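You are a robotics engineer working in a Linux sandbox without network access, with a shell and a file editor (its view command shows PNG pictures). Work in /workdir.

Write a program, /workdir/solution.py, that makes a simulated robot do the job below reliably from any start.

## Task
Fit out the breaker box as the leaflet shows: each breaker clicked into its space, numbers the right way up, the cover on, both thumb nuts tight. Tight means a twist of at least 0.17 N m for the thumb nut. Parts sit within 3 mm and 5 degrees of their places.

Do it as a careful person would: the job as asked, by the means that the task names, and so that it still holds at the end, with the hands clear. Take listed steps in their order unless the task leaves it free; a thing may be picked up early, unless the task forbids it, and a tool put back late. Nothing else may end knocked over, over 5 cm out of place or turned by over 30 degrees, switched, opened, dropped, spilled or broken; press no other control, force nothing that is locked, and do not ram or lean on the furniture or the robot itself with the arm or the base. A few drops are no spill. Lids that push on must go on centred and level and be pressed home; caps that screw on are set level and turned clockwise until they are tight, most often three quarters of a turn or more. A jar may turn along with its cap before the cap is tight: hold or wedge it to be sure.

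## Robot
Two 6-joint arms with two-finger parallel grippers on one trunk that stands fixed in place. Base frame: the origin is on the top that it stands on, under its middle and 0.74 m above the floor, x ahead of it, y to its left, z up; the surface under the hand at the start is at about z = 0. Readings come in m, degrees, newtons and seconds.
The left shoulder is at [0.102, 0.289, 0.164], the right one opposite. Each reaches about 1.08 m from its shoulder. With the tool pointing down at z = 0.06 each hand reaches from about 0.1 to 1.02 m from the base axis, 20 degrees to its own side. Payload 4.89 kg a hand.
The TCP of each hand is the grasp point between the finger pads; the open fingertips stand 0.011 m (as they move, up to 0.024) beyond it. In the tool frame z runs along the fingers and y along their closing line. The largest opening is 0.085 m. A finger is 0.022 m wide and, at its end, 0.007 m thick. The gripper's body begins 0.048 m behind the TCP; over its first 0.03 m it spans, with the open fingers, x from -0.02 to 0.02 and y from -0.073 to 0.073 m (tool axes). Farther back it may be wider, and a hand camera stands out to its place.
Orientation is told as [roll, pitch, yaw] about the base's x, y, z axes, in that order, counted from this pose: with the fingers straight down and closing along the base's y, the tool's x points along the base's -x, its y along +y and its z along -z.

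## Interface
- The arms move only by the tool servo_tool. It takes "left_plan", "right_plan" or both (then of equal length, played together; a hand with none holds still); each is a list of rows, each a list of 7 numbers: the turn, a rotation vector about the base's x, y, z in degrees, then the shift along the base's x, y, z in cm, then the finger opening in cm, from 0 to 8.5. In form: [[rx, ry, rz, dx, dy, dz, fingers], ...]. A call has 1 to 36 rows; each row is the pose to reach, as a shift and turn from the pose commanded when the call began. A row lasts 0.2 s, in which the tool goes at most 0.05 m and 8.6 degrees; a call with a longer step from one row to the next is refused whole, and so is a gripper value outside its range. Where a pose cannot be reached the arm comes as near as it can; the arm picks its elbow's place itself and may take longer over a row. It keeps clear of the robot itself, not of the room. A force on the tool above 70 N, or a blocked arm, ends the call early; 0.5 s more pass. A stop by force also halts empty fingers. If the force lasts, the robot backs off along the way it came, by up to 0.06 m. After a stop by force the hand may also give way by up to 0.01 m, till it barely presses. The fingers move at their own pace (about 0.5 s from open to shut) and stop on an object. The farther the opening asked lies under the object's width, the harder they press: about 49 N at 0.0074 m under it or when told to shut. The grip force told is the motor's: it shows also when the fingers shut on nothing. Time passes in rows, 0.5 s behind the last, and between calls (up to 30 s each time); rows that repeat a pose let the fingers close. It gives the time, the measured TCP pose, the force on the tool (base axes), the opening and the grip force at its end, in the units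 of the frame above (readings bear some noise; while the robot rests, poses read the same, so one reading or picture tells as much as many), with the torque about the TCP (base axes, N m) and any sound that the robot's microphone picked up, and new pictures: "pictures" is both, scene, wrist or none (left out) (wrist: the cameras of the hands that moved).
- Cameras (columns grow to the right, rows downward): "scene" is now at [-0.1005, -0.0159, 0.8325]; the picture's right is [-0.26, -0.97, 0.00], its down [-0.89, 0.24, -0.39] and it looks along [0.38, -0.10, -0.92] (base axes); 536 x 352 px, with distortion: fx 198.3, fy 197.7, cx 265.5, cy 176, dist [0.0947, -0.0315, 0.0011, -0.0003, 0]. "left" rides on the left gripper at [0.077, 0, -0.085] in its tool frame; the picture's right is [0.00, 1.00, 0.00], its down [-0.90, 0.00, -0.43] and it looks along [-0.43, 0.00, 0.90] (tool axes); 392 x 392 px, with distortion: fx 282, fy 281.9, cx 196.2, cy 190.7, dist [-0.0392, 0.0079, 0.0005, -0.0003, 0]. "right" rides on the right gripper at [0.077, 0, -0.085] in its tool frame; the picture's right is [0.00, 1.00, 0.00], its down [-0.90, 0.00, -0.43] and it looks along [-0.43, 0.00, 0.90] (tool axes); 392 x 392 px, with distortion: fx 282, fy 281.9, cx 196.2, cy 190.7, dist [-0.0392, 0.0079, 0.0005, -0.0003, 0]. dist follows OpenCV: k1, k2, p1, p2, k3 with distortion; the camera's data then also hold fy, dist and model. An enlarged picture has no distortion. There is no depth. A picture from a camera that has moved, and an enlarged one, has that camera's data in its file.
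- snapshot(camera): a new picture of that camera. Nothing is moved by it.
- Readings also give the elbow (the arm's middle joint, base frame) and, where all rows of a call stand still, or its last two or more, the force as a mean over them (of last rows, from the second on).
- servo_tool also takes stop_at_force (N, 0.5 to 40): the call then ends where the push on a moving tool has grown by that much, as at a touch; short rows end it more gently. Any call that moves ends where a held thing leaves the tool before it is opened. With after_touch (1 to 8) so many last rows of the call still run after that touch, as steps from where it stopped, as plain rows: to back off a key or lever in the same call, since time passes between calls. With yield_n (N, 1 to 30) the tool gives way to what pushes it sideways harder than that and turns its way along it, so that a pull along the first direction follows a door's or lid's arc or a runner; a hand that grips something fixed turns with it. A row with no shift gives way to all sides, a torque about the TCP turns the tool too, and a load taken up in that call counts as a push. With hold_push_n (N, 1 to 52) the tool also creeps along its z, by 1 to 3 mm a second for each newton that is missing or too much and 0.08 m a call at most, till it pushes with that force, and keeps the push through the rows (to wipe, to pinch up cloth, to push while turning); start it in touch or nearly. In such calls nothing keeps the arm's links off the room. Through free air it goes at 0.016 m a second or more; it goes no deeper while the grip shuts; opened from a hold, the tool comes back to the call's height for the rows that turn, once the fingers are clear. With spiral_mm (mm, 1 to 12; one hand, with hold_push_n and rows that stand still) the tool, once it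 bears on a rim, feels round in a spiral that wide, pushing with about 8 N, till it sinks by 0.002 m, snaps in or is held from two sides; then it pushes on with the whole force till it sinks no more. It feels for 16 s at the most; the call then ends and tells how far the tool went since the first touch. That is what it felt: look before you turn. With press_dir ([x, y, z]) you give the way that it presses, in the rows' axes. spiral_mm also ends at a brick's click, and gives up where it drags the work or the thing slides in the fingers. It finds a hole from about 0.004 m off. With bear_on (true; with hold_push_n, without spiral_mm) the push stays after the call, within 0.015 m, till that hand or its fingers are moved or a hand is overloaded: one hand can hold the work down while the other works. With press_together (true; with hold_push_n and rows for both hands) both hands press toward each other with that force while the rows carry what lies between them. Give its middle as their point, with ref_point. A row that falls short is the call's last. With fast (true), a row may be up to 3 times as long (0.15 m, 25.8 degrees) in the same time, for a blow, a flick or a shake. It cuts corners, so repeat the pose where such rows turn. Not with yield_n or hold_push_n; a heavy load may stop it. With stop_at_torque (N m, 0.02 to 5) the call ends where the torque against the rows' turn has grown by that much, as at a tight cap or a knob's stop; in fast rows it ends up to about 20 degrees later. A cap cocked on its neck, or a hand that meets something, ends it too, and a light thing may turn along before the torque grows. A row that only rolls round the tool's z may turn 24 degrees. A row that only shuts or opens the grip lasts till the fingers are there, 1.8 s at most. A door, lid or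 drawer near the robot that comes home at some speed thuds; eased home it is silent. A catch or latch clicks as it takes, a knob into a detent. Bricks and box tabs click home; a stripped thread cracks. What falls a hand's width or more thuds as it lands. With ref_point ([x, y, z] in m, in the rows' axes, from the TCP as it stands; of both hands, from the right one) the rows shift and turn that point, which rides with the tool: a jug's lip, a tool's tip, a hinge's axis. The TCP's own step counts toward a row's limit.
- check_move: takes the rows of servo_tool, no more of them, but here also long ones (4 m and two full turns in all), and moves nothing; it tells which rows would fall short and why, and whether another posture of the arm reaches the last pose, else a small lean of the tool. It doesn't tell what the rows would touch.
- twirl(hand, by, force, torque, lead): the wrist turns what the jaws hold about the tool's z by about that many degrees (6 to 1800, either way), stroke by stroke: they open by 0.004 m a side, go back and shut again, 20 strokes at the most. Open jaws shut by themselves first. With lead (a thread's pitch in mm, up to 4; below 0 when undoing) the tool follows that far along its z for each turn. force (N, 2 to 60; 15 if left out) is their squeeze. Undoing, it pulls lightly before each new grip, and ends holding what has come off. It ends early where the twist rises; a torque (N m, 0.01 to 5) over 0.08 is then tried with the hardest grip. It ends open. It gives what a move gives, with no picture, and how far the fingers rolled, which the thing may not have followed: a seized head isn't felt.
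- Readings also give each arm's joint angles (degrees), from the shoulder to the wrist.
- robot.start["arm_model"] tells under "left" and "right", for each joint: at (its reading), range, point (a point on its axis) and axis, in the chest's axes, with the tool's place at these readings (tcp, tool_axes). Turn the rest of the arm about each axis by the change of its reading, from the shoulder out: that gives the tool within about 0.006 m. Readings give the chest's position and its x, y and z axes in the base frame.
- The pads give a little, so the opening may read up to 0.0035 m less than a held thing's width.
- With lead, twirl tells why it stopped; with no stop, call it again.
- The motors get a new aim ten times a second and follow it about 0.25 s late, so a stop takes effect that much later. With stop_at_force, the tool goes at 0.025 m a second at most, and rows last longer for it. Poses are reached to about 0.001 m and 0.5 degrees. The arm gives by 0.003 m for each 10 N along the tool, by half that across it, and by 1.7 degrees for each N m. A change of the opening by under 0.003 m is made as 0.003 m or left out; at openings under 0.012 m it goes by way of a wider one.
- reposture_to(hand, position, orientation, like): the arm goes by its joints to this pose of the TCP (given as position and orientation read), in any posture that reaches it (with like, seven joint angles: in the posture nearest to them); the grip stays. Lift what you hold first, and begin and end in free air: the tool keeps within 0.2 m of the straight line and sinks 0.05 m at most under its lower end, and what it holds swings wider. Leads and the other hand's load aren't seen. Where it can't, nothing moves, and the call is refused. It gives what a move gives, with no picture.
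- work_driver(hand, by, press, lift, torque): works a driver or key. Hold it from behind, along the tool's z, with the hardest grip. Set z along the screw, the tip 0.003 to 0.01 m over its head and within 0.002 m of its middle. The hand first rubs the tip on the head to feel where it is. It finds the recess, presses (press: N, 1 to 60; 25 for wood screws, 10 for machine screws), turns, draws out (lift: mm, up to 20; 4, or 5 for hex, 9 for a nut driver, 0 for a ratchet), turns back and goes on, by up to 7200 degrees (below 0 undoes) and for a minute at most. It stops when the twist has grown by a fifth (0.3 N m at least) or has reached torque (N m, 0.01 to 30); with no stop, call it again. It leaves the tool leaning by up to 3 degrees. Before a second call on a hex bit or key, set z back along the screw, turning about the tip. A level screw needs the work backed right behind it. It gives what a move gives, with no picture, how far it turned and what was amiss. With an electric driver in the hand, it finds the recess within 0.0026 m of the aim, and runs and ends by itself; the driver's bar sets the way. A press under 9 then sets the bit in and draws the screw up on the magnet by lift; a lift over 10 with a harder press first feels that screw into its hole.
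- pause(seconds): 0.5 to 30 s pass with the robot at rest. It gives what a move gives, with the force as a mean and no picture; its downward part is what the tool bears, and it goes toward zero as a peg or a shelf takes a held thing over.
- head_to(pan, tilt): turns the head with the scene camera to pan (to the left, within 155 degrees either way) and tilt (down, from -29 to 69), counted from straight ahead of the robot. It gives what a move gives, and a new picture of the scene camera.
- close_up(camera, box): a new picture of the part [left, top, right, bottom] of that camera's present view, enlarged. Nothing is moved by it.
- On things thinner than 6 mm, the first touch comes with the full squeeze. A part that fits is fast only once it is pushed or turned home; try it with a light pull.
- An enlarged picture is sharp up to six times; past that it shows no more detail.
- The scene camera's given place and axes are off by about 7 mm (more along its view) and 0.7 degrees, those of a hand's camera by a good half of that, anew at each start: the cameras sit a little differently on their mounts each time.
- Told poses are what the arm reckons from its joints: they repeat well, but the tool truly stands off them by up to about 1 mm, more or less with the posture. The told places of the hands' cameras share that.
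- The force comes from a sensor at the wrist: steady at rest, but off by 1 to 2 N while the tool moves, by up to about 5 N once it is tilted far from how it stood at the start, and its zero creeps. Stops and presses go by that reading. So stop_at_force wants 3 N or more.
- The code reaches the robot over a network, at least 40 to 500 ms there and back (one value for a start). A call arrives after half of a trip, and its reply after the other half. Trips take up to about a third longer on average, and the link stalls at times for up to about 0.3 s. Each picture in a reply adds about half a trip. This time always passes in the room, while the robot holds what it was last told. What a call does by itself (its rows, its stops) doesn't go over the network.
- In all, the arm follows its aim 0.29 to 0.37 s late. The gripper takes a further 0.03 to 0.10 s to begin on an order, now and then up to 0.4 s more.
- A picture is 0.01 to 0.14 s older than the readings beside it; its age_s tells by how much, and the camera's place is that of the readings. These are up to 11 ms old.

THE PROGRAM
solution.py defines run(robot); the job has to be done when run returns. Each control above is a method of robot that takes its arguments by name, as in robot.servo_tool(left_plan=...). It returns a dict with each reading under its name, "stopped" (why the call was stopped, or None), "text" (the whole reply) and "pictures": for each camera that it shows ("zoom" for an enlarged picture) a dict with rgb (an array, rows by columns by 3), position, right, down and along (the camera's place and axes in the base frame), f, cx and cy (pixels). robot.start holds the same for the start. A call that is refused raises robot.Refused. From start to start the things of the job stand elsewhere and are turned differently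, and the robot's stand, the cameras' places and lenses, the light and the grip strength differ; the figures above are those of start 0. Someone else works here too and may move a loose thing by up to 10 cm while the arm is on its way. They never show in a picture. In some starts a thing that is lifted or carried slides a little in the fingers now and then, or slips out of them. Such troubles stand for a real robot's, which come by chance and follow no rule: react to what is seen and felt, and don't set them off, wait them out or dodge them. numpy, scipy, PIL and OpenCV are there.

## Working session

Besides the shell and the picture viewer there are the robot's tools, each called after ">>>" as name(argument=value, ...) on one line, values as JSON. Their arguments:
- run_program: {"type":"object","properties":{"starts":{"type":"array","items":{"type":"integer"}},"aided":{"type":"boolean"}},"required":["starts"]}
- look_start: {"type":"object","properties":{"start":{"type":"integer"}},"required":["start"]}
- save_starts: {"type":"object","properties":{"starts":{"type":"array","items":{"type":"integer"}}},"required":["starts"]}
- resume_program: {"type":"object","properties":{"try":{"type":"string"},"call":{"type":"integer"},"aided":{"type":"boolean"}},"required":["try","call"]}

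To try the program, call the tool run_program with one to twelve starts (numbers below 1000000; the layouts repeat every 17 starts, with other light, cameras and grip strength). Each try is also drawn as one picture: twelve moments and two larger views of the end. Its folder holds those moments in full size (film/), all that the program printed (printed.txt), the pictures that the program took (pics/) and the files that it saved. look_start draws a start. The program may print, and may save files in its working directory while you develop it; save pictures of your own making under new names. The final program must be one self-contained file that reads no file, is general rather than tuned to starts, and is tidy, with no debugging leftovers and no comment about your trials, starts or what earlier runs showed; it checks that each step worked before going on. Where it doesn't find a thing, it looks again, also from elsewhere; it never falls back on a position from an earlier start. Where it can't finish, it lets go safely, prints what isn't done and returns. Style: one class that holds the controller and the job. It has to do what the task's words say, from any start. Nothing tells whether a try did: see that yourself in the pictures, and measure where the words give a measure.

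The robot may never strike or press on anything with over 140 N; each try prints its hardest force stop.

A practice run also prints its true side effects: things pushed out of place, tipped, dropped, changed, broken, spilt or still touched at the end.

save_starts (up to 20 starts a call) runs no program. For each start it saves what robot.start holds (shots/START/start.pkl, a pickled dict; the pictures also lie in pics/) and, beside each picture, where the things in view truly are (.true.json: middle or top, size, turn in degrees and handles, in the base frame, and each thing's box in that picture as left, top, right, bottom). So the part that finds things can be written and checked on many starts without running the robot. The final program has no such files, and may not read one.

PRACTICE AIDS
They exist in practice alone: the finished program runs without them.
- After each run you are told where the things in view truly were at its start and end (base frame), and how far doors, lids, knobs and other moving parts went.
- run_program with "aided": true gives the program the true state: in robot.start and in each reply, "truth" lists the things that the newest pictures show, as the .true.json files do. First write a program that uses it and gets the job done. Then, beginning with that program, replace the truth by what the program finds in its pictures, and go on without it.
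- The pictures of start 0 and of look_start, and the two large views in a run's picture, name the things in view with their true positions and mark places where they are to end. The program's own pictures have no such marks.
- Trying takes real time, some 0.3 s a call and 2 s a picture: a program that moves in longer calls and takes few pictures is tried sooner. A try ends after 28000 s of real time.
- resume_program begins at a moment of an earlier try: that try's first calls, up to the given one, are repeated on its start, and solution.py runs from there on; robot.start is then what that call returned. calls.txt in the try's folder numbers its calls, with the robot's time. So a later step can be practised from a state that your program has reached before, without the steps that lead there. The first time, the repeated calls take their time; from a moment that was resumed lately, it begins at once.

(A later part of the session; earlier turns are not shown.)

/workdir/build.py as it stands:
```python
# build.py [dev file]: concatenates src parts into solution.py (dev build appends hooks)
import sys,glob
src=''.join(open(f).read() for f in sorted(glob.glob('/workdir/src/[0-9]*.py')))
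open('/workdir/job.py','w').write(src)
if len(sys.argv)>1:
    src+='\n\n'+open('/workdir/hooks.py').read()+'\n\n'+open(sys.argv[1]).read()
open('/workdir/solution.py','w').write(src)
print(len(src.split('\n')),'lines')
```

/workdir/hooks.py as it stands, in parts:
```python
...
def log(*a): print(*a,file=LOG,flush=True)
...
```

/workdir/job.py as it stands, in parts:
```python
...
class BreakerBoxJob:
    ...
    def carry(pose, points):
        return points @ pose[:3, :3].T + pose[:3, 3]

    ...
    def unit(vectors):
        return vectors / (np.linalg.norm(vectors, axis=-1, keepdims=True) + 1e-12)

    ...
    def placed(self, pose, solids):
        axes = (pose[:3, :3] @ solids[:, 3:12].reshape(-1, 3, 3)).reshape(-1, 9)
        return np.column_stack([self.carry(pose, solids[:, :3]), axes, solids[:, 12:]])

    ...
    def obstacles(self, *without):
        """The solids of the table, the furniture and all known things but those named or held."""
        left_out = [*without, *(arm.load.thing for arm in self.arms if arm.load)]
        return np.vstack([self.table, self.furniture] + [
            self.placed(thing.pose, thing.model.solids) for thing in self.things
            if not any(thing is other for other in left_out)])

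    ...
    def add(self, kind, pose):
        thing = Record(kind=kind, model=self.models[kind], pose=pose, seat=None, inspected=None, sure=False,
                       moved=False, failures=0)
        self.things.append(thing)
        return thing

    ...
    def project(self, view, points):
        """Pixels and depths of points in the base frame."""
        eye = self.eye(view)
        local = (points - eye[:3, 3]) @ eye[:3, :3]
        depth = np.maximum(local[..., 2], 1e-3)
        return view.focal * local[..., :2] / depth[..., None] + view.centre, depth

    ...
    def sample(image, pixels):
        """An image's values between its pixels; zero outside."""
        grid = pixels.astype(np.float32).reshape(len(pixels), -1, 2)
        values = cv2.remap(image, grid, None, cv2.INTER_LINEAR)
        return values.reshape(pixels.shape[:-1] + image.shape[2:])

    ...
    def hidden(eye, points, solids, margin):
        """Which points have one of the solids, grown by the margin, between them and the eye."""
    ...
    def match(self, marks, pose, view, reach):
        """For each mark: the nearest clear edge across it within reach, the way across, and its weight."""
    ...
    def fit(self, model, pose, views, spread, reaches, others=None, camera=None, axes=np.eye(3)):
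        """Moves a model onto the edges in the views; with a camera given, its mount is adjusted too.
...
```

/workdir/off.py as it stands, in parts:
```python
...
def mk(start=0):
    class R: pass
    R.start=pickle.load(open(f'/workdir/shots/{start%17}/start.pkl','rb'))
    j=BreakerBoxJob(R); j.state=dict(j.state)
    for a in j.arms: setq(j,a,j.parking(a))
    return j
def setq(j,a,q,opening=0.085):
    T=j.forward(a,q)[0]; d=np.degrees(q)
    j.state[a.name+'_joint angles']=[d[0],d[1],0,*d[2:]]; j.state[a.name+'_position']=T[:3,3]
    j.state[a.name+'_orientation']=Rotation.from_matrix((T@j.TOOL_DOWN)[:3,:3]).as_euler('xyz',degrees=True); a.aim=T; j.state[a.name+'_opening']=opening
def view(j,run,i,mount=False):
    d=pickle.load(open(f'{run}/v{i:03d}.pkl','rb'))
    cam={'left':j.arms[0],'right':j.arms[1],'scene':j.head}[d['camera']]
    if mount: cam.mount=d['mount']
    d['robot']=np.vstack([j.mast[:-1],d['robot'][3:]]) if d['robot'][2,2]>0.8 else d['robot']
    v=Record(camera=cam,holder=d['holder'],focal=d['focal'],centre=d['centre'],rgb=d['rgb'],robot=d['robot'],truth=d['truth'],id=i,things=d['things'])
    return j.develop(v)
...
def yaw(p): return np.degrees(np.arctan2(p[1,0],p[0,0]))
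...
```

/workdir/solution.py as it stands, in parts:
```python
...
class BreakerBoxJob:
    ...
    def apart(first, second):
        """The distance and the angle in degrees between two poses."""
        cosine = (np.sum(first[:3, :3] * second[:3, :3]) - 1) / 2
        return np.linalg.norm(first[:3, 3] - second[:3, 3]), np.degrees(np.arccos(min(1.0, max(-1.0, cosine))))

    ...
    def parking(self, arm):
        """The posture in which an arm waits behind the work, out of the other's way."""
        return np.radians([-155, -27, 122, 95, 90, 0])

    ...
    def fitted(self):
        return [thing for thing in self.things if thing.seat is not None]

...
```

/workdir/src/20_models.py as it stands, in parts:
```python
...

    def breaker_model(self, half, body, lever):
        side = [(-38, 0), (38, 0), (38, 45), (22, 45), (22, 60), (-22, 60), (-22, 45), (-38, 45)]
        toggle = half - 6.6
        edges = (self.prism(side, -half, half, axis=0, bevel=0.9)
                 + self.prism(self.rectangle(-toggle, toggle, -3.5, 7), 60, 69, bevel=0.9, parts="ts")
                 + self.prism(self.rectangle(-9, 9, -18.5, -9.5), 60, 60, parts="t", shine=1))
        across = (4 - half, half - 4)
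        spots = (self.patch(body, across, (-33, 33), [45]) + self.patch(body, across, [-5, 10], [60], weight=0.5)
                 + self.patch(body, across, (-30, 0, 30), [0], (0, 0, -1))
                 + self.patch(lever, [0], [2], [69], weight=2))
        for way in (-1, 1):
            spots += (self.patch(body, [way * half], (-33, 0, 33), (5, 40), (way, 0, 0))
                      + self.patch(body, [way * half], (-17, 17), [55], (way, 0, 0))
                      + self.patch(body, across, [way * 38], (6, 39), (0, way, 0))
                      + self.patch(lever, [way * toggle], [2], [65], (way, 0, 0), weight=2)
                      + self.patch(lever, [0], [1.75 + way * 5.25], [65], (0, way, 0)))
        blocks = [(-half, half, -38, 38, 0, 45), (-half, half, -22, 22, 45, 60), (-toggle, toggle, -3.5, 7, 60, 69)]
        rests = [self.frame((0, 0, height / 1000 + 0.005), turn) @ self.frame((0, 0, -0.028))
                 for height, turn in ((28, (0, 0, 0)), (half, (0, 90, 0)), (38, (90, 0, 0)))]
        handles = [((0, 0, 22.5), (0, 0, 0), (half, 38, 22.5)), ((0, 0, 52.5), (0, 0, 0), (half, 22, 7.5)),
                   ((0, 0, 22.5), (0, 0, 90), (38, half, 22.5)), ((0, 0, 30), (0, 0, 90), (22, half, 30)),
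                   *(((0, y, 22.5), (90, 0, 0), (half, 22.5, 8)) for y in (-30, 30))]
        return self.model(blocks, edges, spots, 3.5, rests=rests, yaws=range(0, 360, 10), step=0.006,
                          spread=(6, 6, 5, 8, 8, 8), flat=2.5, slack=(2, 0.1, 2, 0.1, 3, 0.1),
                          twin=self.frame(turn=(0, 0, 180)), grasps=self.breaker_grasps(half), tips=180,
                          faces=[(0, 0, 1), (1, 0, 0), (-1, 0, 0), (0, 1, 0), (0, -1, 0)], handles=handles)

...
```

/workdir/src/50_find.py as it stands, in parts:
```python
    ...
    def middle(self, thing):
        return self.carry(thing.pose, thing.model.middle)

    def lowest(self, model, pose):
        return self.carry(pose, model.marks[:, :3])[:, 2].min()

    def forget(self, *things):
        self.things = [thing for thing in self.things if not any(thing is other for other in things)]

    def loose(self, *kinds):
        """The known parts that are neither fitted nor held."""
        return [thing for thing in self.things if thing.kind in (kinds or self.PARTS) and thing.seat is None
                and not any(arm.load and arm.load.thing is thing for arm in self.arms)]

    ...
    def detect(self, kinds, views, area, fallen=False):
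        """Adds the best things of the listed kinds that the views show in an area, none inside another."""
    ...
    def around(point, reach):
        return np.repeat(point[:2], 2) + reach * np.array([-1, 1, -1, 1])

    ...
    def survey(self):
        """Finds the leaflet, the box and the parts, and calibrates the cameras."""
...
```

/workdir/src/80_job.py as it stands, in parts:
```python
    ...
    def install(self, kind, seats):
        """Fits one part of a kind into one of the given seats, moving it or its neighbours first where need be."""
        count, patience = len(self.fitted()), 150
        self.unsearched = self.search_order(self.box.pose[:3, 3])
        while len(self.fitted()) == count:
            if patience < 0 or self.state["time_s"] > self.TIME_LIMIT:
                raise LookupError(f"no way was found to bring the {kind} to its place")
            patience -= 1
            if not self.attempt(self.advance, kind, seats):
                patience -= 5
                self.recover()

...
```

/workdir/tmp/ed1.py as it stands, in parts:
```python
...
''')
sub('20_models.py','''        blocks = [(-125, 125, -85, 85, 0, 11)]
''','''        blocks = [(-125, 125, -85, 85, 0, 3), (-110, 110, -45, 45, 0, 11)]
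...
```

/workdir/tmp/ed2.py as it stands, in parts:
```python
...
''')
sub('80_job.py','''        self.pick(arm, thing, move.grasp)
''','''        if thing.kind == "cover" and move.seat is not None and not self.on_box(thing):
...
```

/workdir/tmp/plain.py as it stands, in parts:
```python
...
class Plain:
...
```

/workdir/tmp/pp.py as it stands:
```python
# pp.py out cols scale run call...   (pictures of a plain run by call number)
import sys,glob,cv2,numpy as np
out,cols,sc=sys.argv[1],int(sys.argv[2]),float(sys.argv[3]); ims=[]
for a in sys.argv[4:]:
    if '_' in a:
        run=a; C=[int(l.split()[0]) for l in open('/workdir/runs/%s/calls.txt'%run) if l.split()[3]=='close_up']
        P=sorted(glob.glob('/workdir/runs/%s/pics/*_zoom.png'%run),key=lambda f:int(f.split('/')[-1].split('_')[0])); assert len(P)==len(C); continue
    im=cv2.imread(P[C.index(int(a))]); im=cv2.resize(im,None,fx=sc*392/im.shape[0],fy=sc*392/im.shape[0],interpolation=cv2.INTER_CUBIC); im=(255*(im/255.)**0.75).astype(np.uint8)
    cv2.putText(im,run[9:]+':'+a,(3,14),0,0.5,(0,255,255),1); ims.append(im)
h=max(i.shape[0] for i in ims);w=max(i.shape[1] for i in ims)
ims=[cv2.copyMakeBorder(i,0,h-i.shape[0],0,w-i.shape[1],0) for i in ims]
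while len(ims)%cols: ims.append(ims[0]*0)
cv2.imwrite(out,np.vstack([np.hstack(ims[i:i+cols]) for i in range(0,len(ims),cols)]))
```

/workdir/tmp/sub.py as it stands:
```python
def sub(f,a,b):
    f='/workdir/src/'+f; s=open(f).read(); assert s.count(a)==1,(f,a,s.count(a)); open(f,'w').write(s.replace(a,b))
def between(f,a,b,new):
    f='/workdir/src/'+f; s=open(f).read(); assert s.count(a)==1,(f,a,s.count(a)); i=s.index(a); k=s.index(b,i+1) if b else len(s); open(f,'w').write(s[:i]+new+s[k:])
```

```bash
cd /workdir/tmp && python - <<'EOF'
from sub import *
between('50_find.py','    def refit(self, thing, views, least=0.1):','        if support < 0.5:\n            return False\n        thing.pose, thing.sure','''    def label_contrast(self, thing, pose, view):
        """How much lighter a breaker's label shows at its margin than on its digits; zero if it doesn't show.

        The other end of the nose is plain or has the test button, which is lighter in the middle.
        """
        margin = itertools.product((-8, 8), (-17.5, -16, -14, -12, -10.5), [60])
        digits = itertools.product((-3, -1.5, 0, 1.5, 3), (-15.5, -14), [60])
        eye, points = self.eye(view)[:3, 3], self.carry(pose, np.array([*margin, *digits]) / 1000)
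        tones = self.sample(view.tone, self.project(view, points)[0])[:, 0].reshape(2, -1)
        solids = np.vstack([self.placed(pose, thing.model.solids[-1:]), self.obstacles(thing), view.robot])
        facing = thing.kind in self.BREAKERS and self.unit(eye - points[0]) @ pose[:3, 2] > 0.3
        if not facing or not tones.all() or self.hidden(eye, points, solids, 0).any():
            return 0.0
        return np.log(tones[0].mean() / tones[1].mean())

    def refit(self, thing, views, least=0.1):
        """Fits a part anew to close views. Tells whether they confirm it; None if they show too little of it.

        It may be the other way round, above all if its label isn't there or it would reach down into the table.
        """
        def merit(pose, support, _):
            sunk = min(0.0, self.lowest(model, pose) + 0.002)
            return support + 25 * sunk + sum(self.label_contrast(thing, pose, view) for view in views)

        model, others = thing.model, self.obstacles(thing)
        pose, support, count = self.fit(model, thing.pose, views, model.spread, (6, 5, 4, 3, 2, 1.5), others)
        if count < least * len(model.marks) * len(views):
            return None
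        same, twin = (self.fit(model, guess, views, model.spread, (2, 1.5, 1.2), others)
                      for guess in (pose, pose @ model.twin))
        doubt = 0.02 * (thing.sure and thing.kind in self.BREAKERS)
        pose, support, _ = twin if merit(*twin) > merit(*same) + doubt else same
''')
EOF
cd /workdir && python build.py && cat > tmp/e_print7.py <<'EOF'
import sys,re,os; sys.path.insert(0,'/workdir')
from off import *
out=[]
for run in sorted(glob.glob('/workdir/runs/0[23]*_start*'))[int(sys.argv[1])::2]:
    if not os.path.exists(run+'/log.txt') or not os.path.exists(run+'/v020.pkl'): continue
    j=mk(int(run.split('start')[1])); cache={}; last=None
    def V(i):
        if i not in cache:
            d=pickle.load(open(f'{run}/v{i:03d}.pkl','rb')); cam={'left':j.arms[0],'right':j.arms[1],'scene':j.head}[d['camera']]; cam.wood=d.get('wood')
            cache[i]=view(j,run,i,True)
        return cache[i]
    def load(i,kind,mid):
        j.things=[]; t=None
        for k,p,s in V(i).things:
            x=j.add(k,p); x.seat=s
            if k==kind and np.linalg.norm(j.middle(x)-mid)<0.001: t=x
        return t
    for l in open(run+'/log.txt'):
        m=re.match(r'.* plan \w+ (double|single|ground-fault)@(\[.*?\]) tilt (\d+) (.*)',l)
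        if m: last=m; continue
        if ' plan ' in l: last=None
        m=re.match(r'\s+hover (.*) v (\d+)',l)
        if m and last and 'SEAT' in last[4]:
            i=int(m[2]); t=load(i,last[1],np.array(eval(last[2]))/1000)
            if t is None: continue
            vs=[V(i)]; V(i).camera.mount=pickle.load(open(f'{run}/v{i:03d}.pkl','rb'))['mount']
            pose=j.fit(t.model,t.pose,vs,(1,1,.3,.2,.2,1),(2.5,2,1.5),j.obstacles(t))[0]
            rec=dict(run=run[14:],kind=t.kind,i=i,hover=[j.label_contrast(t,p,vs[0]) for p in(pose,pose@t.model.twin)])
            ins=[V(k) for k in(i-2,i-1) if V(k).camera is vs[0].camera]
            if ins and t.kind=='ground-fault':
                a,b=(j.fit(t.model,g,ins,t.model.spread,(2,1.5,1.2),j.obstacles(t)) for g in(t.pose,t.pose@t.model.twin))
                rec['edge']=a[1]-b[1]; rec['cue']=sum(j.label_contrast(t,a[0],v)-j.label_contrast(t,b[0],v) for v in ins)
            out.append(rec)
pickle.dump(out,open('/workdir/tmp/hov%s.pkl'%sys.argv[1],'wb'))
EOF
for k in 0 1; do PYTHONPATH=$PYTHONPATH:/workdir/tmp OMP_NUM_THREADS=1 python tmp/e_print7.py $k & done; wait
python - <<'EOF'
import pickle,numpy as np
R=sum((pickle.load(open('/workdir/tmp/hov%d.pkl'%k,'rb')) for k in(0,1)),[])
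for kind in('ground-fault','single','double'):
    S=[r for r in R if r['kind']==kind]; d=np.array([r['hover'][0]-r['hover'][1] for r in S]); print(kind,len(S),'hover',np.percentile(d,[0,1,5,20,50]).round(3),[(r['run'],r['i'],np.round(r['hover'],3).tolist()) for r,x in zip(S,d) if x<0.02][:25])
S=[r for r in R if 'edge' in r]; e=np.array([r['edge'] for r in S]); c=np.array([r['cue'] for r in S])
for n,x in(('edge',e),('cue',c),('sum',e+c)): print(n,np.percentile(x,[0,1,2,5,20,50]).round(3))
print([(r['run'],r['i'],round(r['edge'],3),round(r['cue'],3)) for r in S if r['edge']+r['cue']<0.12])
EOF
```

```text
1885 lines
ground-fault 196 hover [-0.149  0.045  0.06   0.137  0.176] [('022_start37', 66, [-0.07500000298023224, 0.07400000095367432])]
single 195 hover [-0.066 -0.045 -0.024  0.014  0.051] [('021_start17', 84, [-0.004000000189989805, 0.004999999888241291]), ('021_start17', 97, [-0.03099999949336052, 0.004000000189989805]), ('021_start17', 113, [0.01899999938905239, -0.0010000000474974513]), ('021_start28', 105, [0.004000000189989805, 0.0020000000949949026]), ('021_start28', 161, [-0.003000000026077032, 0.003000000026077032]), ('021_start32', 79, [0.003000000026077032, 0.06400000303983688]), ('021_start32', 92, [0.009999999776482582, 0.07599999755620956]), ('021_start32', 137, [0.02800000086426735, 0.06700000166893005]), ('021_start32', 150, [-0.020999999716877937, 0.0020000000949949026]), ('021_start32', 163, [0.014999999664723873, 0.0010000000474974513]), ('022_start40', 132, [-0.03799999877810478, -0.0]), ('022_start42', 108, [-0.007000000216066837, -0.0010000000474974513]), ('028_start216', 71, [0.006000000052154064, -0.004999999888241291]), ('028_start216', 82, [0.06300000101327896, 0.050999999046325684]), ('028_start222', 76, [-0.03999999910593033, 0.004000000189989805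]), ('035_start312', 81, [-0.026000000536441803, 0.004000000189989805]), ('036_start320', 113, [-0.00800000037997961, -0.0020000000949949026]), ('036_start324', 77, [-0.014000000432133675, 0.0010000000474974513]), ('036_start326', 57, [0.006000000052154064, -0.003000000026077032]), ('036_start330', 77, [-0.008999999612569809, -0.01899999938905239]), ('021_start19', 68, [0.010999999940395355, 0.007000000216066837]), ('021_start19', 100, [0.01899999938905239, 0.00800000037997961]), ('021_start29', 61, [0.024000000208616257, 0.008999999612569809]), ('021_start29', 85, [-0.014000000432133675, -0.0010000000474974513]), ('021_start31', 70, [-0.027000000700354576, -0.003000000026077032])]
double 69 hover [-0.042 -0.031 -0.009  0.01   0.034] [('021_start17', 41, [-0.00800000037997961, -0.004999999888241291]), ('021_start28', 26, [0.0020000000949949026, 0.009999999776482582]), ('021_start32', 42, [-0.026000000536441803, -0.0]), ('022_start40', 44, [-0.01899999938905239, -0.03700000047683716]), ('022_start40', 57, [-0.032999999821186066, -0.028999999165534973]), ('028_start216', 26, [0.01899999938905239, 0.061000000685453415]), ('028_start222', 26, [-0.02800000086426735, -0.019999999552965164]), ('035_start305', 32, [-0.00800000037997961, -0.009999999776482582]), ('035_start318', 27, [0.05000000074505806, 0.039000000804662704]), ('021_start19', 34, [0.0020000000949949026, -0.00800000037997961]), ('021_start22', 55, [-0.019999999552965164, -0.004999999888241291]), ('021_start29', 26, [0.03700000047683716, 0.019999999552965164]), ('021_start31', 26, [0.00800000037997961, 0.013000000268220901]), ('022_start48', 26, [0.006000000052154064, -0.003000000026077032]), ('028_start219', 26, [0.02199999988079071, 0.00800000037997961]), ('028_start223', 31, [-0.01899999938905239, -0.014000000432133675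]), ('035_start306', 37, [0.0, -0.009999999776482582]), ('035_start313', 37, [0.0020000000949949026, -0.010999999940395355]), ('035_start315', 27, [0.024000000208616257, 0.004999999888241291]), ('036_start323', 37, [-0.004999999888241291, -0.0010000000474974513]), ('036_start329', 35, [-0.017000000923871994, -0.00800000037997961])]
edge [-0.087  0.029  0.033  0.041  0.062  0.091]
cue [-0.358  0.219  0.222  0.246  0.291  0.349]
sum [-0.445  0.273  0.288  0.307  0.362  0.442]
[('022_start37', 66, np.float32(-0.087), np.float32(-0.358))]
```

```bash
cd /workdir/tmp && python - <<'EOF'
from sub import *
between('50_find.py','    def label_contrast(','    def refit(self, thing, views, least=0.1):','''    def label_contrast(self, thing, pose, view):
        """How clearly a view shows a breaker's label where a pose has it; below zero if it is at the other end."""
        if thing.kind not in self.BREAKERS:
            return 0.0
        eye, points = self.eye(view)[:3, 3], self.carry(pose, thing.model.contrast)
        lighter, darker = self.sample(view.tone, self.project(view, points)[0])[:, 0].reshape(2, -1)
        solids = np.vstack([self.placed(pose, thing.model.solids[-1:]), self.obstacles(thing), view.robot])
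        shown = self.unit(eye - points[0]) @ pose[:3, 2] > 0.3 and not self.hidden(eye, points, solids, 0).any()
        return np.log(lighter.mean() / darker.mean()) if shown and lighter.all() and darker.all() else 0.0

''')
sub('20_models.py','''    def breaker_model(self, half, body, lever):
''','''    def breaker_model(self, half, body, lever):
        """Its `contrast` is points on the nose that show light, then as many that show dark, to tell its ends apart."""
''')
sub('20_models.py','''        return self.model(blocks, edges, spots, 3.5, rests=rests, yaws=range(0, 360, 10), step=0.006,
''','''        margin = np.array(list(itertools.product((-8, 8), (-17.5, -16, -14, -12, -10.5), [60]))) / 1000
        digits = np.array(list(itertools.product((-3, -1.5, 0, 1.5, 3), (-15.5, -14), [60]))) / 1000
        contrast = np.vstack([margin, digits] if body == "light" else [digits, digits * [1, -1, 1]])
        return self.model(blocks, edges, spots, 3.5, rests=rests, yaws=range(0, 360, 10), step=0.006, contrast=contrast,
''')
EOF
cd /workdir && python build.py && awk 'length>120' solution.py
for k in 0 1; do PYTHONPATH=$PYTHONPATH:/workdir/tmp OMP_NUM_THREADS=1 python tmp/e_print7.py $k & done; wait
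python - <<'EOF'
import pickle,numpy as np
R=sum((pickle.load(open('/workdir/tmp/hov%d.pkl'%k,'rb')) for k in(0,1)),[])
for kind in('ground-fault','single','double'):
    S=[r for r in R if r['kind']==kind]; d=np.array([r['hover'][0]-r['hover'][1] for r in S]); print(kind,len(S),'hover',np.percentile(d,[0,1,5,20,50]).round(3),[(r['run'],r['i']) for r,x in zip(S,d) if x<0.02][:25])
EOF
cat > tmp/e_print8.py <<'EOF'
from plain import *
P=Plain('037_start343'); survey(P); j=P.j; arm=j.arms[0]
for cs,n,h in(((109,111),2,114),((254,256),1,259),((378,380),1,384),((233,235),1,238),((87,89),3,92)):
    views=[P.view(c,arm) for c in cs]; hv=P.view(h,arm,0.06); setq(j,arm,j.parking(arm)); e=j.eye(views[0]); c=e[:3,3]+e[:3,2]*(0.03-e[2,3])/e[2,2]
    j.forget(*j.loose()); T=j.detect(['ground-fault']*n,views,j.around(c,0.12))
    for t in T:
        p0=t.pose; res=[]
        for p in(p0,p0@t.model.twin):
            t.pose,t.sure=p,True; j.refit(t,views); res.append(round(yaw(t.pose)))
        print(cs,j.middle(t),res,'cue',[round(float(j.label_contrast(t,t.pose,v)-j.label_contrast(t,t.pose@t.model.twin,v)),3) for v in(*views,hv)])
EOF
PYTHONPATH=$PYTHONPATH:/workdir/tmp OMP_NUM_THREADS=1 python tmp/e_print8.py
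```

```text
1884 lines
ground-fault 196 hover [-0.149  0.045  0.06   0.137  0.176] [('022_start37', 66)]
single 195 hover [0.461 0.495 0.628 0.879 1.046] []
double 69 hover [0.523 0.583 0.768 0.884 1.039] []
right 0.92 [ 0.264 -0.024  0.   ]
left 0.92 [ 0.264 -0.025  0.001]
(109, 111) [0.344 0.233 0.044] [-83, -83] cue [0.047, 0.091, 0.134]
(109, 111) [0.337 0.291 0.044] [-83, -83] cue [0.046, 0.064, 0.132]
(254, 256) [0.52  0.356 0.035] [31, 31] cue [0.073, 0.046, 0.142]
(378, 380) [0.52  0.356 0.035] [31, 31] cue [0.124, 0.149, 0.099]
(233, 235) [0.338 0.29  0.044] [-83, -83] cue [0.078, 0.223, 0.009]
(87, 89) [0.24  0.169 0.044] [-83, -83] cue [0.143, 0.149, 0.191]
(87, 89) [0.344 0.233 0.044] [-84, -84] cue [0.075, 0.065, 0.0]
```

```bash
cd /workdir && grep -h -B3 "doesn't reach the" runs/028_*/log.txt runs/03[56]_*/log.txt | grep -v "^--\|refit" | cut -c1-420 | head -70; grep -c "doesn't reach the" runs/0[23]*/printed.txt | grep -v ":0"
```

```text
[421 1024s] plan left nut@[175.8, -356.0, 17.2] tilt 0 w25 lean 0 SEAT cpu 0.1
      * [424 1032s] check_move left p [177.5, -354.5, 97.5] F [-0.3, 0.8, 0.4] T [-0.09, -0.03, -0.03] open 41.3 ['left hand would fall short: row 2, 3, 4, 5 (row 2: the arm would meet the other arm; short by 0.02 m and 0.0 degrees; another posture of the arm reaches the last pose)']
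[424 1032s] MISHAP the left arm doesn't reach the nut that way  v 122 lost None
[437 1056s] plan left nut@[176.1, -356.3, 17.2] tilt 0 w25 lean 0 SEAT cpu 0.2
      * [439 1061s] check_move left p [177.4, -356.3, 98.1] F [-0.5, -0.1, 0.2] T [0.03, -0.07, -0.02] open 41.3 ['left hand would fall short: row 1, 2, 3, 4, 5, 6 (row 1: the arm would meet the other arm; short by 0.01 m and 0.0 degrees; another posture of the arm reaches the last pose)']
[439 1061s] MISHAP the left arm doesn't reach the nut that way  v 126 lost None
[445 1072s] plan left nut@[175.9, -356.6, 16.9] tilt 0 w25 lean 0 SEAT cpu 0.1
      * [447 1074s] check_move left p [176.0, -356.3, 98.4] F [-0.6, 0.9, -0.2] T [-0.09, -0.09, -0.03] open 40.8 ["left hand would fall short: row 3 (row 3: the arm would meet the robot's body; short by 0.01 m and 0.0 degrees; another posture of the arm reaches the last pose)"]
[447 1074s] MISHAP the left arm doesn't reach the nut that way  v 128 lost None
[458 1095s] plan left nut@[76.3, -291.0, 8.0] tilt 0 w25 lean 0 SEAT cpu 0.1
      * [460 1100s] check_move left p [76.9, -291.1, 88.4] F [-0.5, -0.1, -0.2] T [0.0, -0.04, -0.02] open 41.2 ['left hand would fall short: row 2, 3, 4 (row 2: the arm would meet the other arm; short by 0.021 m and 0.0 degrees; another posture of the arm reaches the last pose)']
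[460 1100s] MISHAP the left arm doesn't reach the nut that way  v 138 lost None
[495 1157s] plan left nut@[75.9, -291.1, 8.0] tilt 0 w25 lean 0 SEAT cpu 0.1
      * [497 1161s] check_move left p [75.6, -291.1, 88.8] F [-0.8, 0.2, -0.6] T [-0.04, -0.11, -0.01] open 41.6 ["left hand would fall short: row 3, 4, 5 (row 3: the arm would meet the robot's body; short by 0.015 m and 0.0 degrees; another posture of the arm reaches the last pose)"]
[497 1161s] MISHAP the left arm doesn't reach the nut that way  v 147 lost None
[375 744s] plan left nut@[147.1, -318.7, 8.6] tilt 0 w25 lean 0 SEAT cpu 0.1
      * [377 750s] check_move left p [146.8, -318.5, 89.3] F [0.9, 0.4, 0.2] T [-0.05, 0.14, 0.0] open 41.1 ['left hand would fall short: row 1, 2, 3, 4, 5, 6 (row 1: the arm would meet the other arm; short by 0.01 m and 0.0 degrees; another posture of the arm reaches the last pose)']
[377 750s] MISHAP the left arm doesn't reach the nut that way  v 105 lost None
[410 977s] plan right nut@[69.8, -309.1, 8.3] tilt 0 w25 lean 45 to [157.0, -196.0] lean 45 up 1 cpu 1.5
      * [412 981s] check_move right p [73.5, -257.1, 76.4] F [-2.7, 4.0, -0.4] T [-0.44, -0.34, 0.32] open 40.8 ["right hand would fall short: row 5, 6, 7, 8 (row 5: the arm would meet the robot's body; short by 0.009 m and 0.0 degrees; another posture of the arm reaches the last pose)"]
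[412 981s] MISHAP the right arm doesn't reach the nut that way  v 112 lost None
[418 991s] plan right nut@[69.9, -309.4, 8.0] tilt 0 w25 lean 45 to [157.0, -196.0] lean 45 up 1 cpu 1.3
      * [420 995s] check_move right p [46.2, -262.5, 75.3] F [1.2, 3.9, -1.3] T [-0.52, -0.01, -0.24] open 41.1 ["right hand would fall short: row 3, 4, 5, 6, 7, 8 (row 3: the arm would meet the robot's body; short by 0.008 m and 0.0 degrees; no clear posture reaches the last pose from here; it does with the tool turned by [-5.0, 10.0, -11.0]"]
[420 995s] MISHAP the right arm doesn't reach the nut that way  v 114 lost None
[426 1005s] plan right nut@[69.9, -309.4, 8.0] tilt 0 w25 lean 60 to [157.0, -196.0] lean 60 up 1 cpu 1.3
      * [428 1010s] check_move right p [106.4, -253.2, 60.5] F [-3.7, 4.3, 0.8] T [-0.19, -0.43, 0.7] open 41.1 ["right hand would fall short: row 5, 6, 7, 8 (row 5: the arm would meet the robot's body; short by 0.015 m and 0.0 degrees; another posture of the arm reaches the last pose)"]
[428 1010s] MISHAP the right arm doesn't reach the nut that way  v 116 lost None
[386 910s] plan left nut@[11.4, -297.5, 8.0] tilt 0 w25 lean 0 SEAT cpu 0.1
      * [388 912s] check_move left p [11.2, -297.2, 88.9] F [0.5, 0.0, -0.2] T [-0.01, 0.08, 0.03] open 40.8 ['left hand would fall short: row 1, 2, 3, 4, 5 (row 1: the arm would meet the other arm; short by 0.011 m and 0.0 degrees; another posture of the arm reaches the last pose)']
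[388 912s] MISHAP the left arm doesn't reach the nut that way  v 107 lost None
[457 1161s] plan right nut@[69.6, -309.4, 8.1] tilt 0 w25 lean 45 to [157.0, -196.0] lean 45 up 1 cpu 1.3
      * [459 1165s] check_move right p [69.2, -256.8, 76.0] F [1.4, 1.0, -1.3] T [-0.22, 0.15, -0.13] open 40.8 ["right hand would fall short: row 5, 6, 7 (row 5: the arm would meet the robot's body; short by 0.017 m and 0.0 degrees; another posture of the arm reaches the last pose)"]
[459 1165s] MISHAP the right arm doesn't reach the nut that way  v 126 lost None
[465 1176s] plan right nut@[69.6, -309.3, 8.0] tilt 0 w25 lean 60 to [157.0, -196.0] lean 60 up 1 cpu 1.2
      * [467 1181s] check_move right p [101.5, -250.6, 60.2] F [1.7, 1.0, -1.1] T [-0.19, 0.17, -0.11] open 41.1 ["right hand would fall short: row 5, 6, 7, 8 (row 5: the arm would meet the robot's body; short by 0.014 m and 0.0 degrees; another posture of the arm reaches the last pose)"]
[467 1181s] MISHAP the right arm doesn't reach the nut that way  v 128 lost None
[48 158s] plan left double@[184.0, 347.8, 33.7] tilt 90 w76 lean 22 to [530.0, 345.0] lean 23 up 0 cpu 1.2
      * [51 167s] check_move left p [216.9, 350.4, 93.3] F [-1.2, -0.8, 0.2] T [0.1, -0.17, -0.02] open 85.2 ["left hand would fall short: row 4, 5 (row 4: the arm would meet the robot's body; short by 0.014 m and 0.0 degrees; no clear posture reaches the last pose from here; it does with the tool turned by [14.0, 1.0, -6.0] degrees about "]
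[51 167s] MISHAP the left arm doesn't reach the double that way  v 21 lost None
[57 181s] plan left double@[183.7, 348.0, 33.3] tilt 90 w44 lean 30 to [530.0, 345.0] lean 30 up 0 cpu 1.5
      * [59 188s] check_move left p [203.2, 348.7, 96.1] F [-0.4, -1.1, -0.4] T [0.15, -0.02, -0.07] open 60.5 ["left hand would fall short: row 4, 5, 6 (row 4: the arm would meet the robot's body; short by 0.017 m and 0.0 degrees; no clear posture reaches the last pose from here; it does with the tool turned by [13.0, 1.0, -8.0] degrees abo"]
[59 188s] MISHAP the left arm doesn't reach the double that way  v 23 lost None
[240 515s] plan left single@[367.7, 256.7, 20.6] tilt 90 w76 lean 23 to [560.0, 440.0] lean 68 up 1 cpu 0.5
      * [243 524s] check_move left p [355.0, 269.7, 86.2] F [-0.1, 0.8, 0.1] T [-0.12, 0.01, -0.09] open 85.3 ["left hand would fall short: row 3 (row 3: the arm would meet the robot's body; short by 0.012 m and 0.0 degrees; another posture of the arm reaches the last pose)"]
[243 524s] MISHAP the left arm doesn't reach the single that way  v 72 lost None
[469 1278s] plan right nut@[69.7, -309.2, 8.9] tilt 0 w25 lean 45 to [157.0, -196.0] lean 45 up 1 cpu 1.3
      * [471 1283s] check_move right p [78.8, -258.7, 76.0] F [0.7, 0.1, 0.8] T [0.05, 0.01, 0.0] open 40.8 ["right hand would fall short: row 5, 6, 7 (row 5: the arm would meet the robot's body; short by 0.015 m and 0.0 degrees; another posture of the arm reaches the last pose)"]
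[471 1283s] MISHAP the right arm doesn't reach the nut that way  v 133 lost None
[477 1294s] plan right nut@[69.4, -309.4, 8.3] tilt 0 w25 lean 45 to [157.0, -196.0] lean 45 up 1 cpu 0.8
      * [479 1298s] check_move right p [50.7, -260.2, 77.0] F [0.9, -0.5, 0.7] T [0.1, 0.07, -0.01] open 41.1 ["right hand would fall short: row 4, 5, 6, 7, 8 (row 4: the arm would meet the robot's body; short by 0.018 m and 0.0 degrees; no clear posture reaches the last pose from here; it does with the tool turned by [-13.0, 3.0, -8.0] deg"]
[479 1298s] MISHAP the right arm doesn't reach the nut that way  v 135 lost None
[51 158s] plan left double@[184.9, 348.7, 33.3] tilt 90 w76 lean 23 to [530.0, 324.0] lean 23 up 0 cpu 1.1
      * [53 164s] check_move left p [218.0, 350.0, 92.8] F [0.5, -1.4, 0.2] T [0.16, 0.06, -0.07] open 85.2 ["left hand would fall short: row 4, 5 (row 4: the arm would meet the robot's body; short by 0.008 m and 0.0 degrees; no clear posture reaches the last pose from here; it does with the tool turned by [14.0, 1.0, -6.0] degrees about "]
[53 164s] MISHAP the left arm doesn't reach the double that way  v 24 lost None
[59 174s] plan left double@[184.8, 348.7, 33.1] tilt 90 w44 lean 30 to [530.0, 324.0] lean 30 up 0 cpu 1.0
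      * [61 180s] check_move left p [203.8, 349.8, 95.2] F [0.6, -1.9, 0.4] T [0.21, 0.04, -0.12] open 60.4 ["left hand would fall short: row 3, 4, 5 (row 3: the arm would meet the robot's body; short by 0.015 m and 0.0 degrees; no clear posture reaches the last pose from here; it does with the tool turned by [13.0, 1.0, -8.0] degrees abo"]
[61 180s] MISHAP the left arm doesn't reach the double that way  v 26 lost None
runs/021_start17/printed.txt:2
runs/022_start37/printed.txt:1
runs/022_start38/printed.txt:1
runs/022_start39/printed.txt:2
runs/022_start42/printed.txt:3
runs/022_start49/printed.txt:1
runs/022_start50/printed.txt:5
runs/023_start203/printed.txt:2
runs/023_start204/printed.txt:3
runs/023_start209/printed.txt:2
runs/028_start212/printed.txt:3
runs/028_start213/printed.txt:2
runs/028_start220/printed.txt:4
runs/028_start221/printed.txt:1
runs/030_start219/printed.txt:1
runs/030_start305/printed.txt:5
runs/035_start305/printed.txt:2
runs/035_start311/printed.txt:2
runs/036_start321/printed.txt:1
runs/036_start322/printed.txt:2
runs/036_start328/printed.txt:2
runs/037_start338/printed.txt:1
runs/037_start339/printed.txt:10
```

```bash
cd /workdir && awk '$1>=400' runs/037_start339/calls.txt | awk '{printf "%s:%s ", $1, substr($4,1,5)} END{print ""}' | fold -w 230; python - <<'EOF'
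import pickle,numpy as np
for s in (339%17,):
    S=pickle.load(open(f'/workdir/shots/{s}/start.pkl','rb')); print(np.round(S['arm_model']['right']['point'],3),S['chest position'])
EOF
```

```text
400:servo 401:close 402:servo 403:servo 404:servo 405:servo 406:servo 407:servo 408:close 409:servo 410:close 411:servo 412:close 413:servo 414:close 415:servo 416:check 417:close 418:servo 419:servo 420:close 421:servo 422:servo 
423:servo 424:close 425:check 426:servo 427:servo 428:servo 429:servo 430:servo 431:servo 432:servo 433:servo 434:close 435:servo 436:close 437:servo 438:check 439:close 440:servo 441:servo 442:close 443:servo 444:servo 445:servo 
446:close 447:servo 448:servo 449:servo 450:servo 451:servo 452:twirl 453:twirl 454:twirl 455:twirl 456:twirl 457:servo 458:servo 459:servo 460:servo 461:servo 462:servo 463:close 464:servo 465:close 466:servo 467:check 468:servo 
469:servo 470:servo 471:close 472:servo 473:close 474:servo 475:check 476:servo 477:servo 478:servo 479:close 480:servo 481:close 482:servo 483:servo 484:check 485:servo 486:servo 487:servo 488:close 489:servo 490:close 491:servo 
492:check 493:servo 494:servo 495:servo 496:close 497:servo 498:close 499:servo 500:servo 501:check 502:servo 503:servo 504:servo 505:close 506:servo 507:close 508:servo 509:servo 510:check 511:servo 512:servo 513:servo 514:close 
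515:servo 516:check 517:servo 518:servo 519:servo 520:servo 521:servo 522:close 523:servo 524:close 525:servo 526:check 527:close 528:servo 529:servo 530:close 531:servo 532:servo 533:servo 534:servo 535:servo 536:servo 537:servo 
538:servo 539:close 540:servo 541:close 542:servo 543:close 544:servo 545:close 546:servo 547:close 548:servo 549:close 550:servo 551:check 552:servo 553:servo 554:servo 555:close 556:servo 557:close 558:servo 559:check 560:servo 
561:servo 562:servo 563:close 564:servo 565:close 566:servo 567:check 568:servo 569:servo 570:servo 571:close 572:servo 573:close 574:servo 575:check 576:close 577:servo 578:servo 579:close 580:servo 581:servo 582:servo 583:close 
584:check 585:servo 586:servo 587:servo 588:servo 589:servo 590:close 591:servo 592:close 593:servo 594:check 595:close 596:servo 597:servo 598:close 599:servo 600:servo 601:servo 602:close 603:check 604:servo 605:servo 606:servo 
607:servo 608:servo 609:close 610:servo 611:close 612:servo 613:close 614:servo 615:close 616:servo 617:close 618:servo 619:close 620:servo 621:servo 622:check 623:close 624:servo 625:servo 626:close 627:servo 628:servo 629:servo 
630:servo 631:close 632:check 633:servo 634:servo 635:servo 636:servo 637:servo 638:servo 639:servo 640:close 641:servo 642:close 643:servo 644:check 645:close 646:servo 647:servo 648:close 649:servo 650:servo 651:servo 652:close 
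653:servo 654:servo 655:servo 656:servo 657:servo 658:twirl 659:twirl 660:twirl 661:twirl 662:twirl 663:servo 664:servo 665:servo 666:servo 
[[ 0.06  -0.42   0.   ]
 [ 0.02  -0.288  0.   ]
 [ 0.02  -0.288  0.   ]
 [ 0.115 -0.396  0.421]
 [ 0.486 -0.283  0.364]
 [ 0.45  -0.161  0.364]
 [ 0.545 -0.132  0.265]] [-0.0001, -0.0001, 0.1639]
```

```bash
cd /workdir && for r in 332 339; do echo $r; awk '{printf "%s:%s ", $1, substr($4,1,2)} END{print ""}' runs/037_start$r/calls.txt | sed 's/[0-9]*:se //g' | fold -w 230 | tail -7; done
```

```text
332
3:he 6:cl 7:cl 9:cl 11:cl 13:cl 15:cl 17:cl 22:cl 24:cl 26:cl 28:cl 31:cl 34:cl 35:cl 36:cl 37:cl 39:cl 41:cl 43:cl 45:cl 47:cl 49:ch 50:cl 53:cl 57:cl 58:ch 64:cl 66:cl 68:ch 69:cl 72:cl 76:cl 84:cl 86:cl 88:cl 90:ch 91:cl 94:cl 
98:cl 106:cl 108:cl 110:cl 112:ch 113:cl 116:cl 120:cl 128:cl 130:cl 132:cl 134:ch 135:cl 138:cl 142:cl 149:cl 151:cl 153:cl 155:ch 156:cl 159:cl 163:cl 171:cl 173:cl 175:cl 177:ch 178:cl 181:cl 185:cl 186:ch 192:cl 194:cl 197:ch 
198:cl 201:cl 205:cl 214:cl 216:cl 218:cl 220:ch 221:cl 224:cl 228:cl 229:ch 235:cl 237:cl 239:ch 240:cl 243:cl 247:cl 256:cl 260:cl 262:cl 264:cl 266:ch 267:cl 270:cl 274:cl 281:cl 283:cl 285:cl 287:cl 291:cl 293:cl 295:ch 296:cl
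 299:cl 303:cl 309:tw 310:tw 311:tw 312:tw 313:tw 320:cl 322:cl 324:ch 325:cl 331:cl 333:cl 335:cl 337:cl 339:ch 340:cl 343:cl 347:cl 348:ch 354:cl 356:cl 358:ch 359:cl 362:cl 366:cl 372:tw 373:tw 374:tw 375:tw 376:tw 
339
3:he 6:cl 7:cl 9:cl 11:cl 13:cl 15:cl 17:cl 21:cl 23:cl 25:cl 27:cl 30:cl 33:cl 34:cl 35:cl 36:cl 38:cl 40:cl 42:cl 47:cl 49:cl 51:ch 52:cl 55:cl 60:cl 61:ch 69:cl 71:cl 73:ch 74:cl 77:cl 81:cl 82:ch 88:cl 90:cl 93:ch 94:cl 97:cl 
101:cl 103:cl 112:cl 114:cl 116:cl 118:ch 119:cl 122:cl 126:cl 134:cl 136:cl 138:cl 140:ch 141:cl 144:cl 148:cl 156:cl 158:cl 160:cl 162:ch 163:cl 166:cl 170:cl 171:ch 177:cl 179:cl 182:ch 183:cl 186:cl 190:cl 191:ch 197:cl 199:cl
 201:ch 202:cl 205:cl 209:cl 217:cl 219:cl 221:cl 223:ch 224:cl 227:cl 231:cl 240:cl 242:cl 244:cl 246:ch 247:cl 250:cl 254:cl 255:ch 261:cl 263:cl 266:ch 267:cl 270:cl 274:cl 283:cl 285:cl 287:cl 289:ch 290:cl 295:cl 297:cl 299:c
l 301:cl 303:ch 304:cl 307:cl 315:cl 317:cl 319:cl 321:cl 323:cl 325:cl 327:ch 328:cl 331:cl 335:cl 336:ch 342:cl 344:cl 347:ch 348:cl 351:cl 355:cl 356:ch 362:cl 364:cl 366:ch 367:cl 370:cl 374:cl 382:cl 386:cl 388:cl 391:cl 393:
ch 394:cl 397:cl 401:cl 408:cl 410:cl 412:cl 414:cl 416:ch 417:cl 420:cl 424:cl 425:ch 434:cl 436:cl 438:ch 439:cl 442:cl 446:cl 452:tw 453:tw 454:tw 455:tw 456:tw 463:cl 465:cl 467:ch 471:cl 473:cl 475:ch 479:cl 481:cl 484:ch 488
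:cl 490:cl 492:ch 496:cl 498:cl 501:ch 505:cl 507:cl 510:ch 514:cl 516:ch 522:cl 524:cl 526:ch 527:cl 530:cl 539:cl 541:cl 543:cl 545:cl 547:cl 549:cl 551:ch 555:cl 557:cl 559:ch 563:cl 565:cl 567:ch 571:cl 573:cl 575:ch 576:cl 57
9:cl 583:cl 584:ch 590:cl 592:cl 594:ch 595:cl 598:cl 602:cl 603:ch 609:cl 611:cl 613:cl 615:cl 617:cl 619:cl 622:ch 623:cl 626:cl 631:cl 632:ch 640:cl 642:cl 644:ch 645:cl 648:cl 652:cl 658:tw 659:tw 660:tw 661:tw 662:tw 
```

```bash
cd /workdir && python tmp/pp.py tmp/m1.png 4 0.95 037_start332 320 322 325 331 333 340 037_start339 285 287 290 295 304 307
```

```text
(no output)
```

View /workdir/tmp/m1.png

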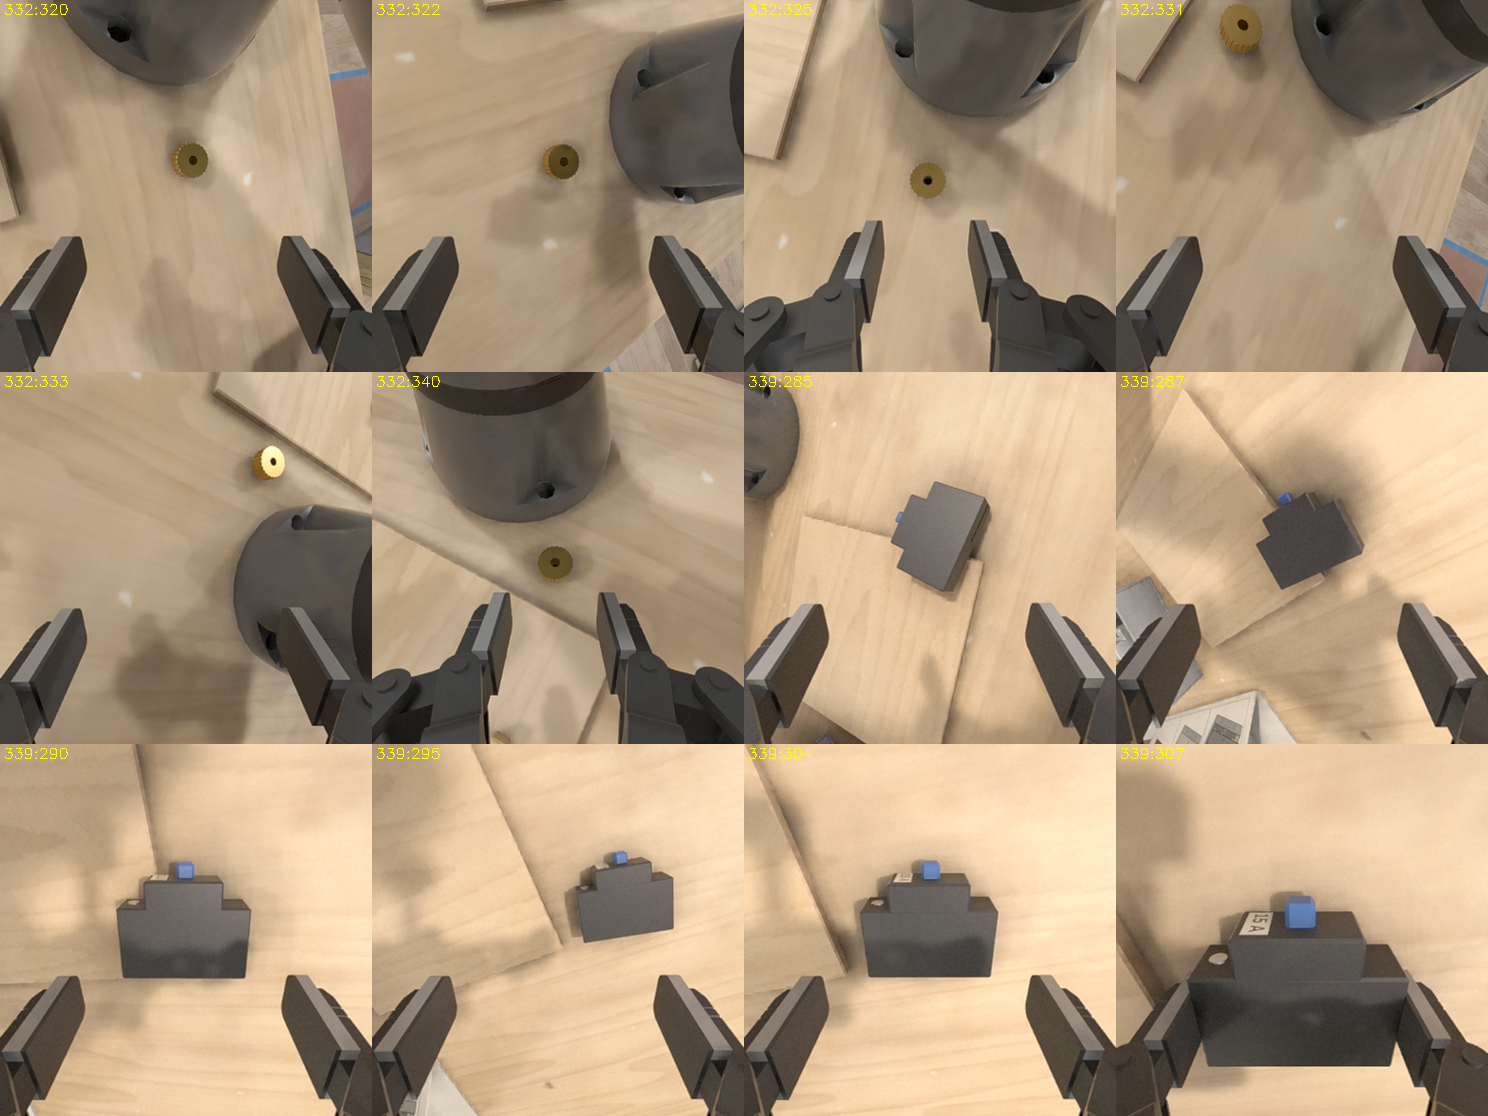

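```bash
cd /workdir/tmp && python - <<'EOF'
from sub import *
sub('80_job.py','len(self.fitted()), 150','len(self.fitted()), 200')
EOF
cd /workdir && python build.py && awk 'length>120' solution.py | wc -l && diff tmp/solution_037.py solution.py; rm -rf tmp/src_v8; cp -r src tmp/src_v8
```

```text
1884 lines
0
519a520
>         """Its `contrast` is points on the nose that show light, then as many that show dark, to tell its ends apart."""
541c542,545
<         return self.model(blocks, edges, spots, 3.5, rests=rests, yaws=range(0, 360, 10), step=0.006,
---
>         margin = np.array(list(itertools.product((-8, 8), (-17.5, -16, -14, -12, -10.5), [60]))) / 1000
>         digits = np.array(list(itertools.product((-3, -1.5, 0, 1.5, 3), (-15.5, -14), [60]))) / 1000
>         contrast = np.vstack([margin, digits] if body == "light" else [digits, digits * [1, -1, 1]])
>         return self.model(blocks, edges, spots, 3.5, rests=rests, yaws=range(0, 360, 10), step=0.006, contrast=contrast,
1099a1104,1113
>     def label_contrast(self, thing, pose, view):
>         """How clearly a view shows a breaker's label where a pose has it; below zero if it is at the other end."""
>         if thing.kind not in self.BREAKERS:
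>             return 0.0
>         eye, points = self.eye(view)[:3, 3], self.carry(pose, thing.model.contrast)
>         lighter, darker = self.sample(view.tone, self.project(view, points)[0])[:, 0].reshape(2, -1)
>         solids = np.vstack([self.placed(pose, thing.model.solids[-1:]), self.obstacles(thing), view.robot])
>         shown = self.unit(eye - points[0]) @ pose[:3, 2] > 0.3 and not self.hidden(eye, points, solids, 0).any()
>         return np.log(lighter.mean() / darker.mean()) if shown and lighter.all() and darker.all() else 0.0
> 
1103c1117
<         It may be the other way round, above all if it would else reach down into the table.
---
>         It may be the other way round, above all if its label isn't there or it would reach down into the table.
1104a1119,1122
>         def merit(pose, support, _):
>             sunk = min(0.0, self.lowest(model, pose) + 0.002)
>             return support + 25 * sunk + sum(self.label_contrast(thing, pose, view) for view in views)
> 
1111,1112c1129,1130
<         old, new = (share + 25 * min(0.0, self.lowest(model, guess) + 0.002) for guess, share, _ in (same, twin))
<         pose, support, _ = twin if new > old + 0.04 * (thing.sure and thing.kind in self.BREAKERS) else same
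---
>         doubt = 0.02 * (thing.sure and thing.kind in self.BREAKERS)
>         pose, support, _ = twin if merit(*twin) > merit(*same) + doubt else same
1828c1846
<         count, patience = len(self.fitted()), 150
---
>         count, patience = len(self.fitted()), 200
```

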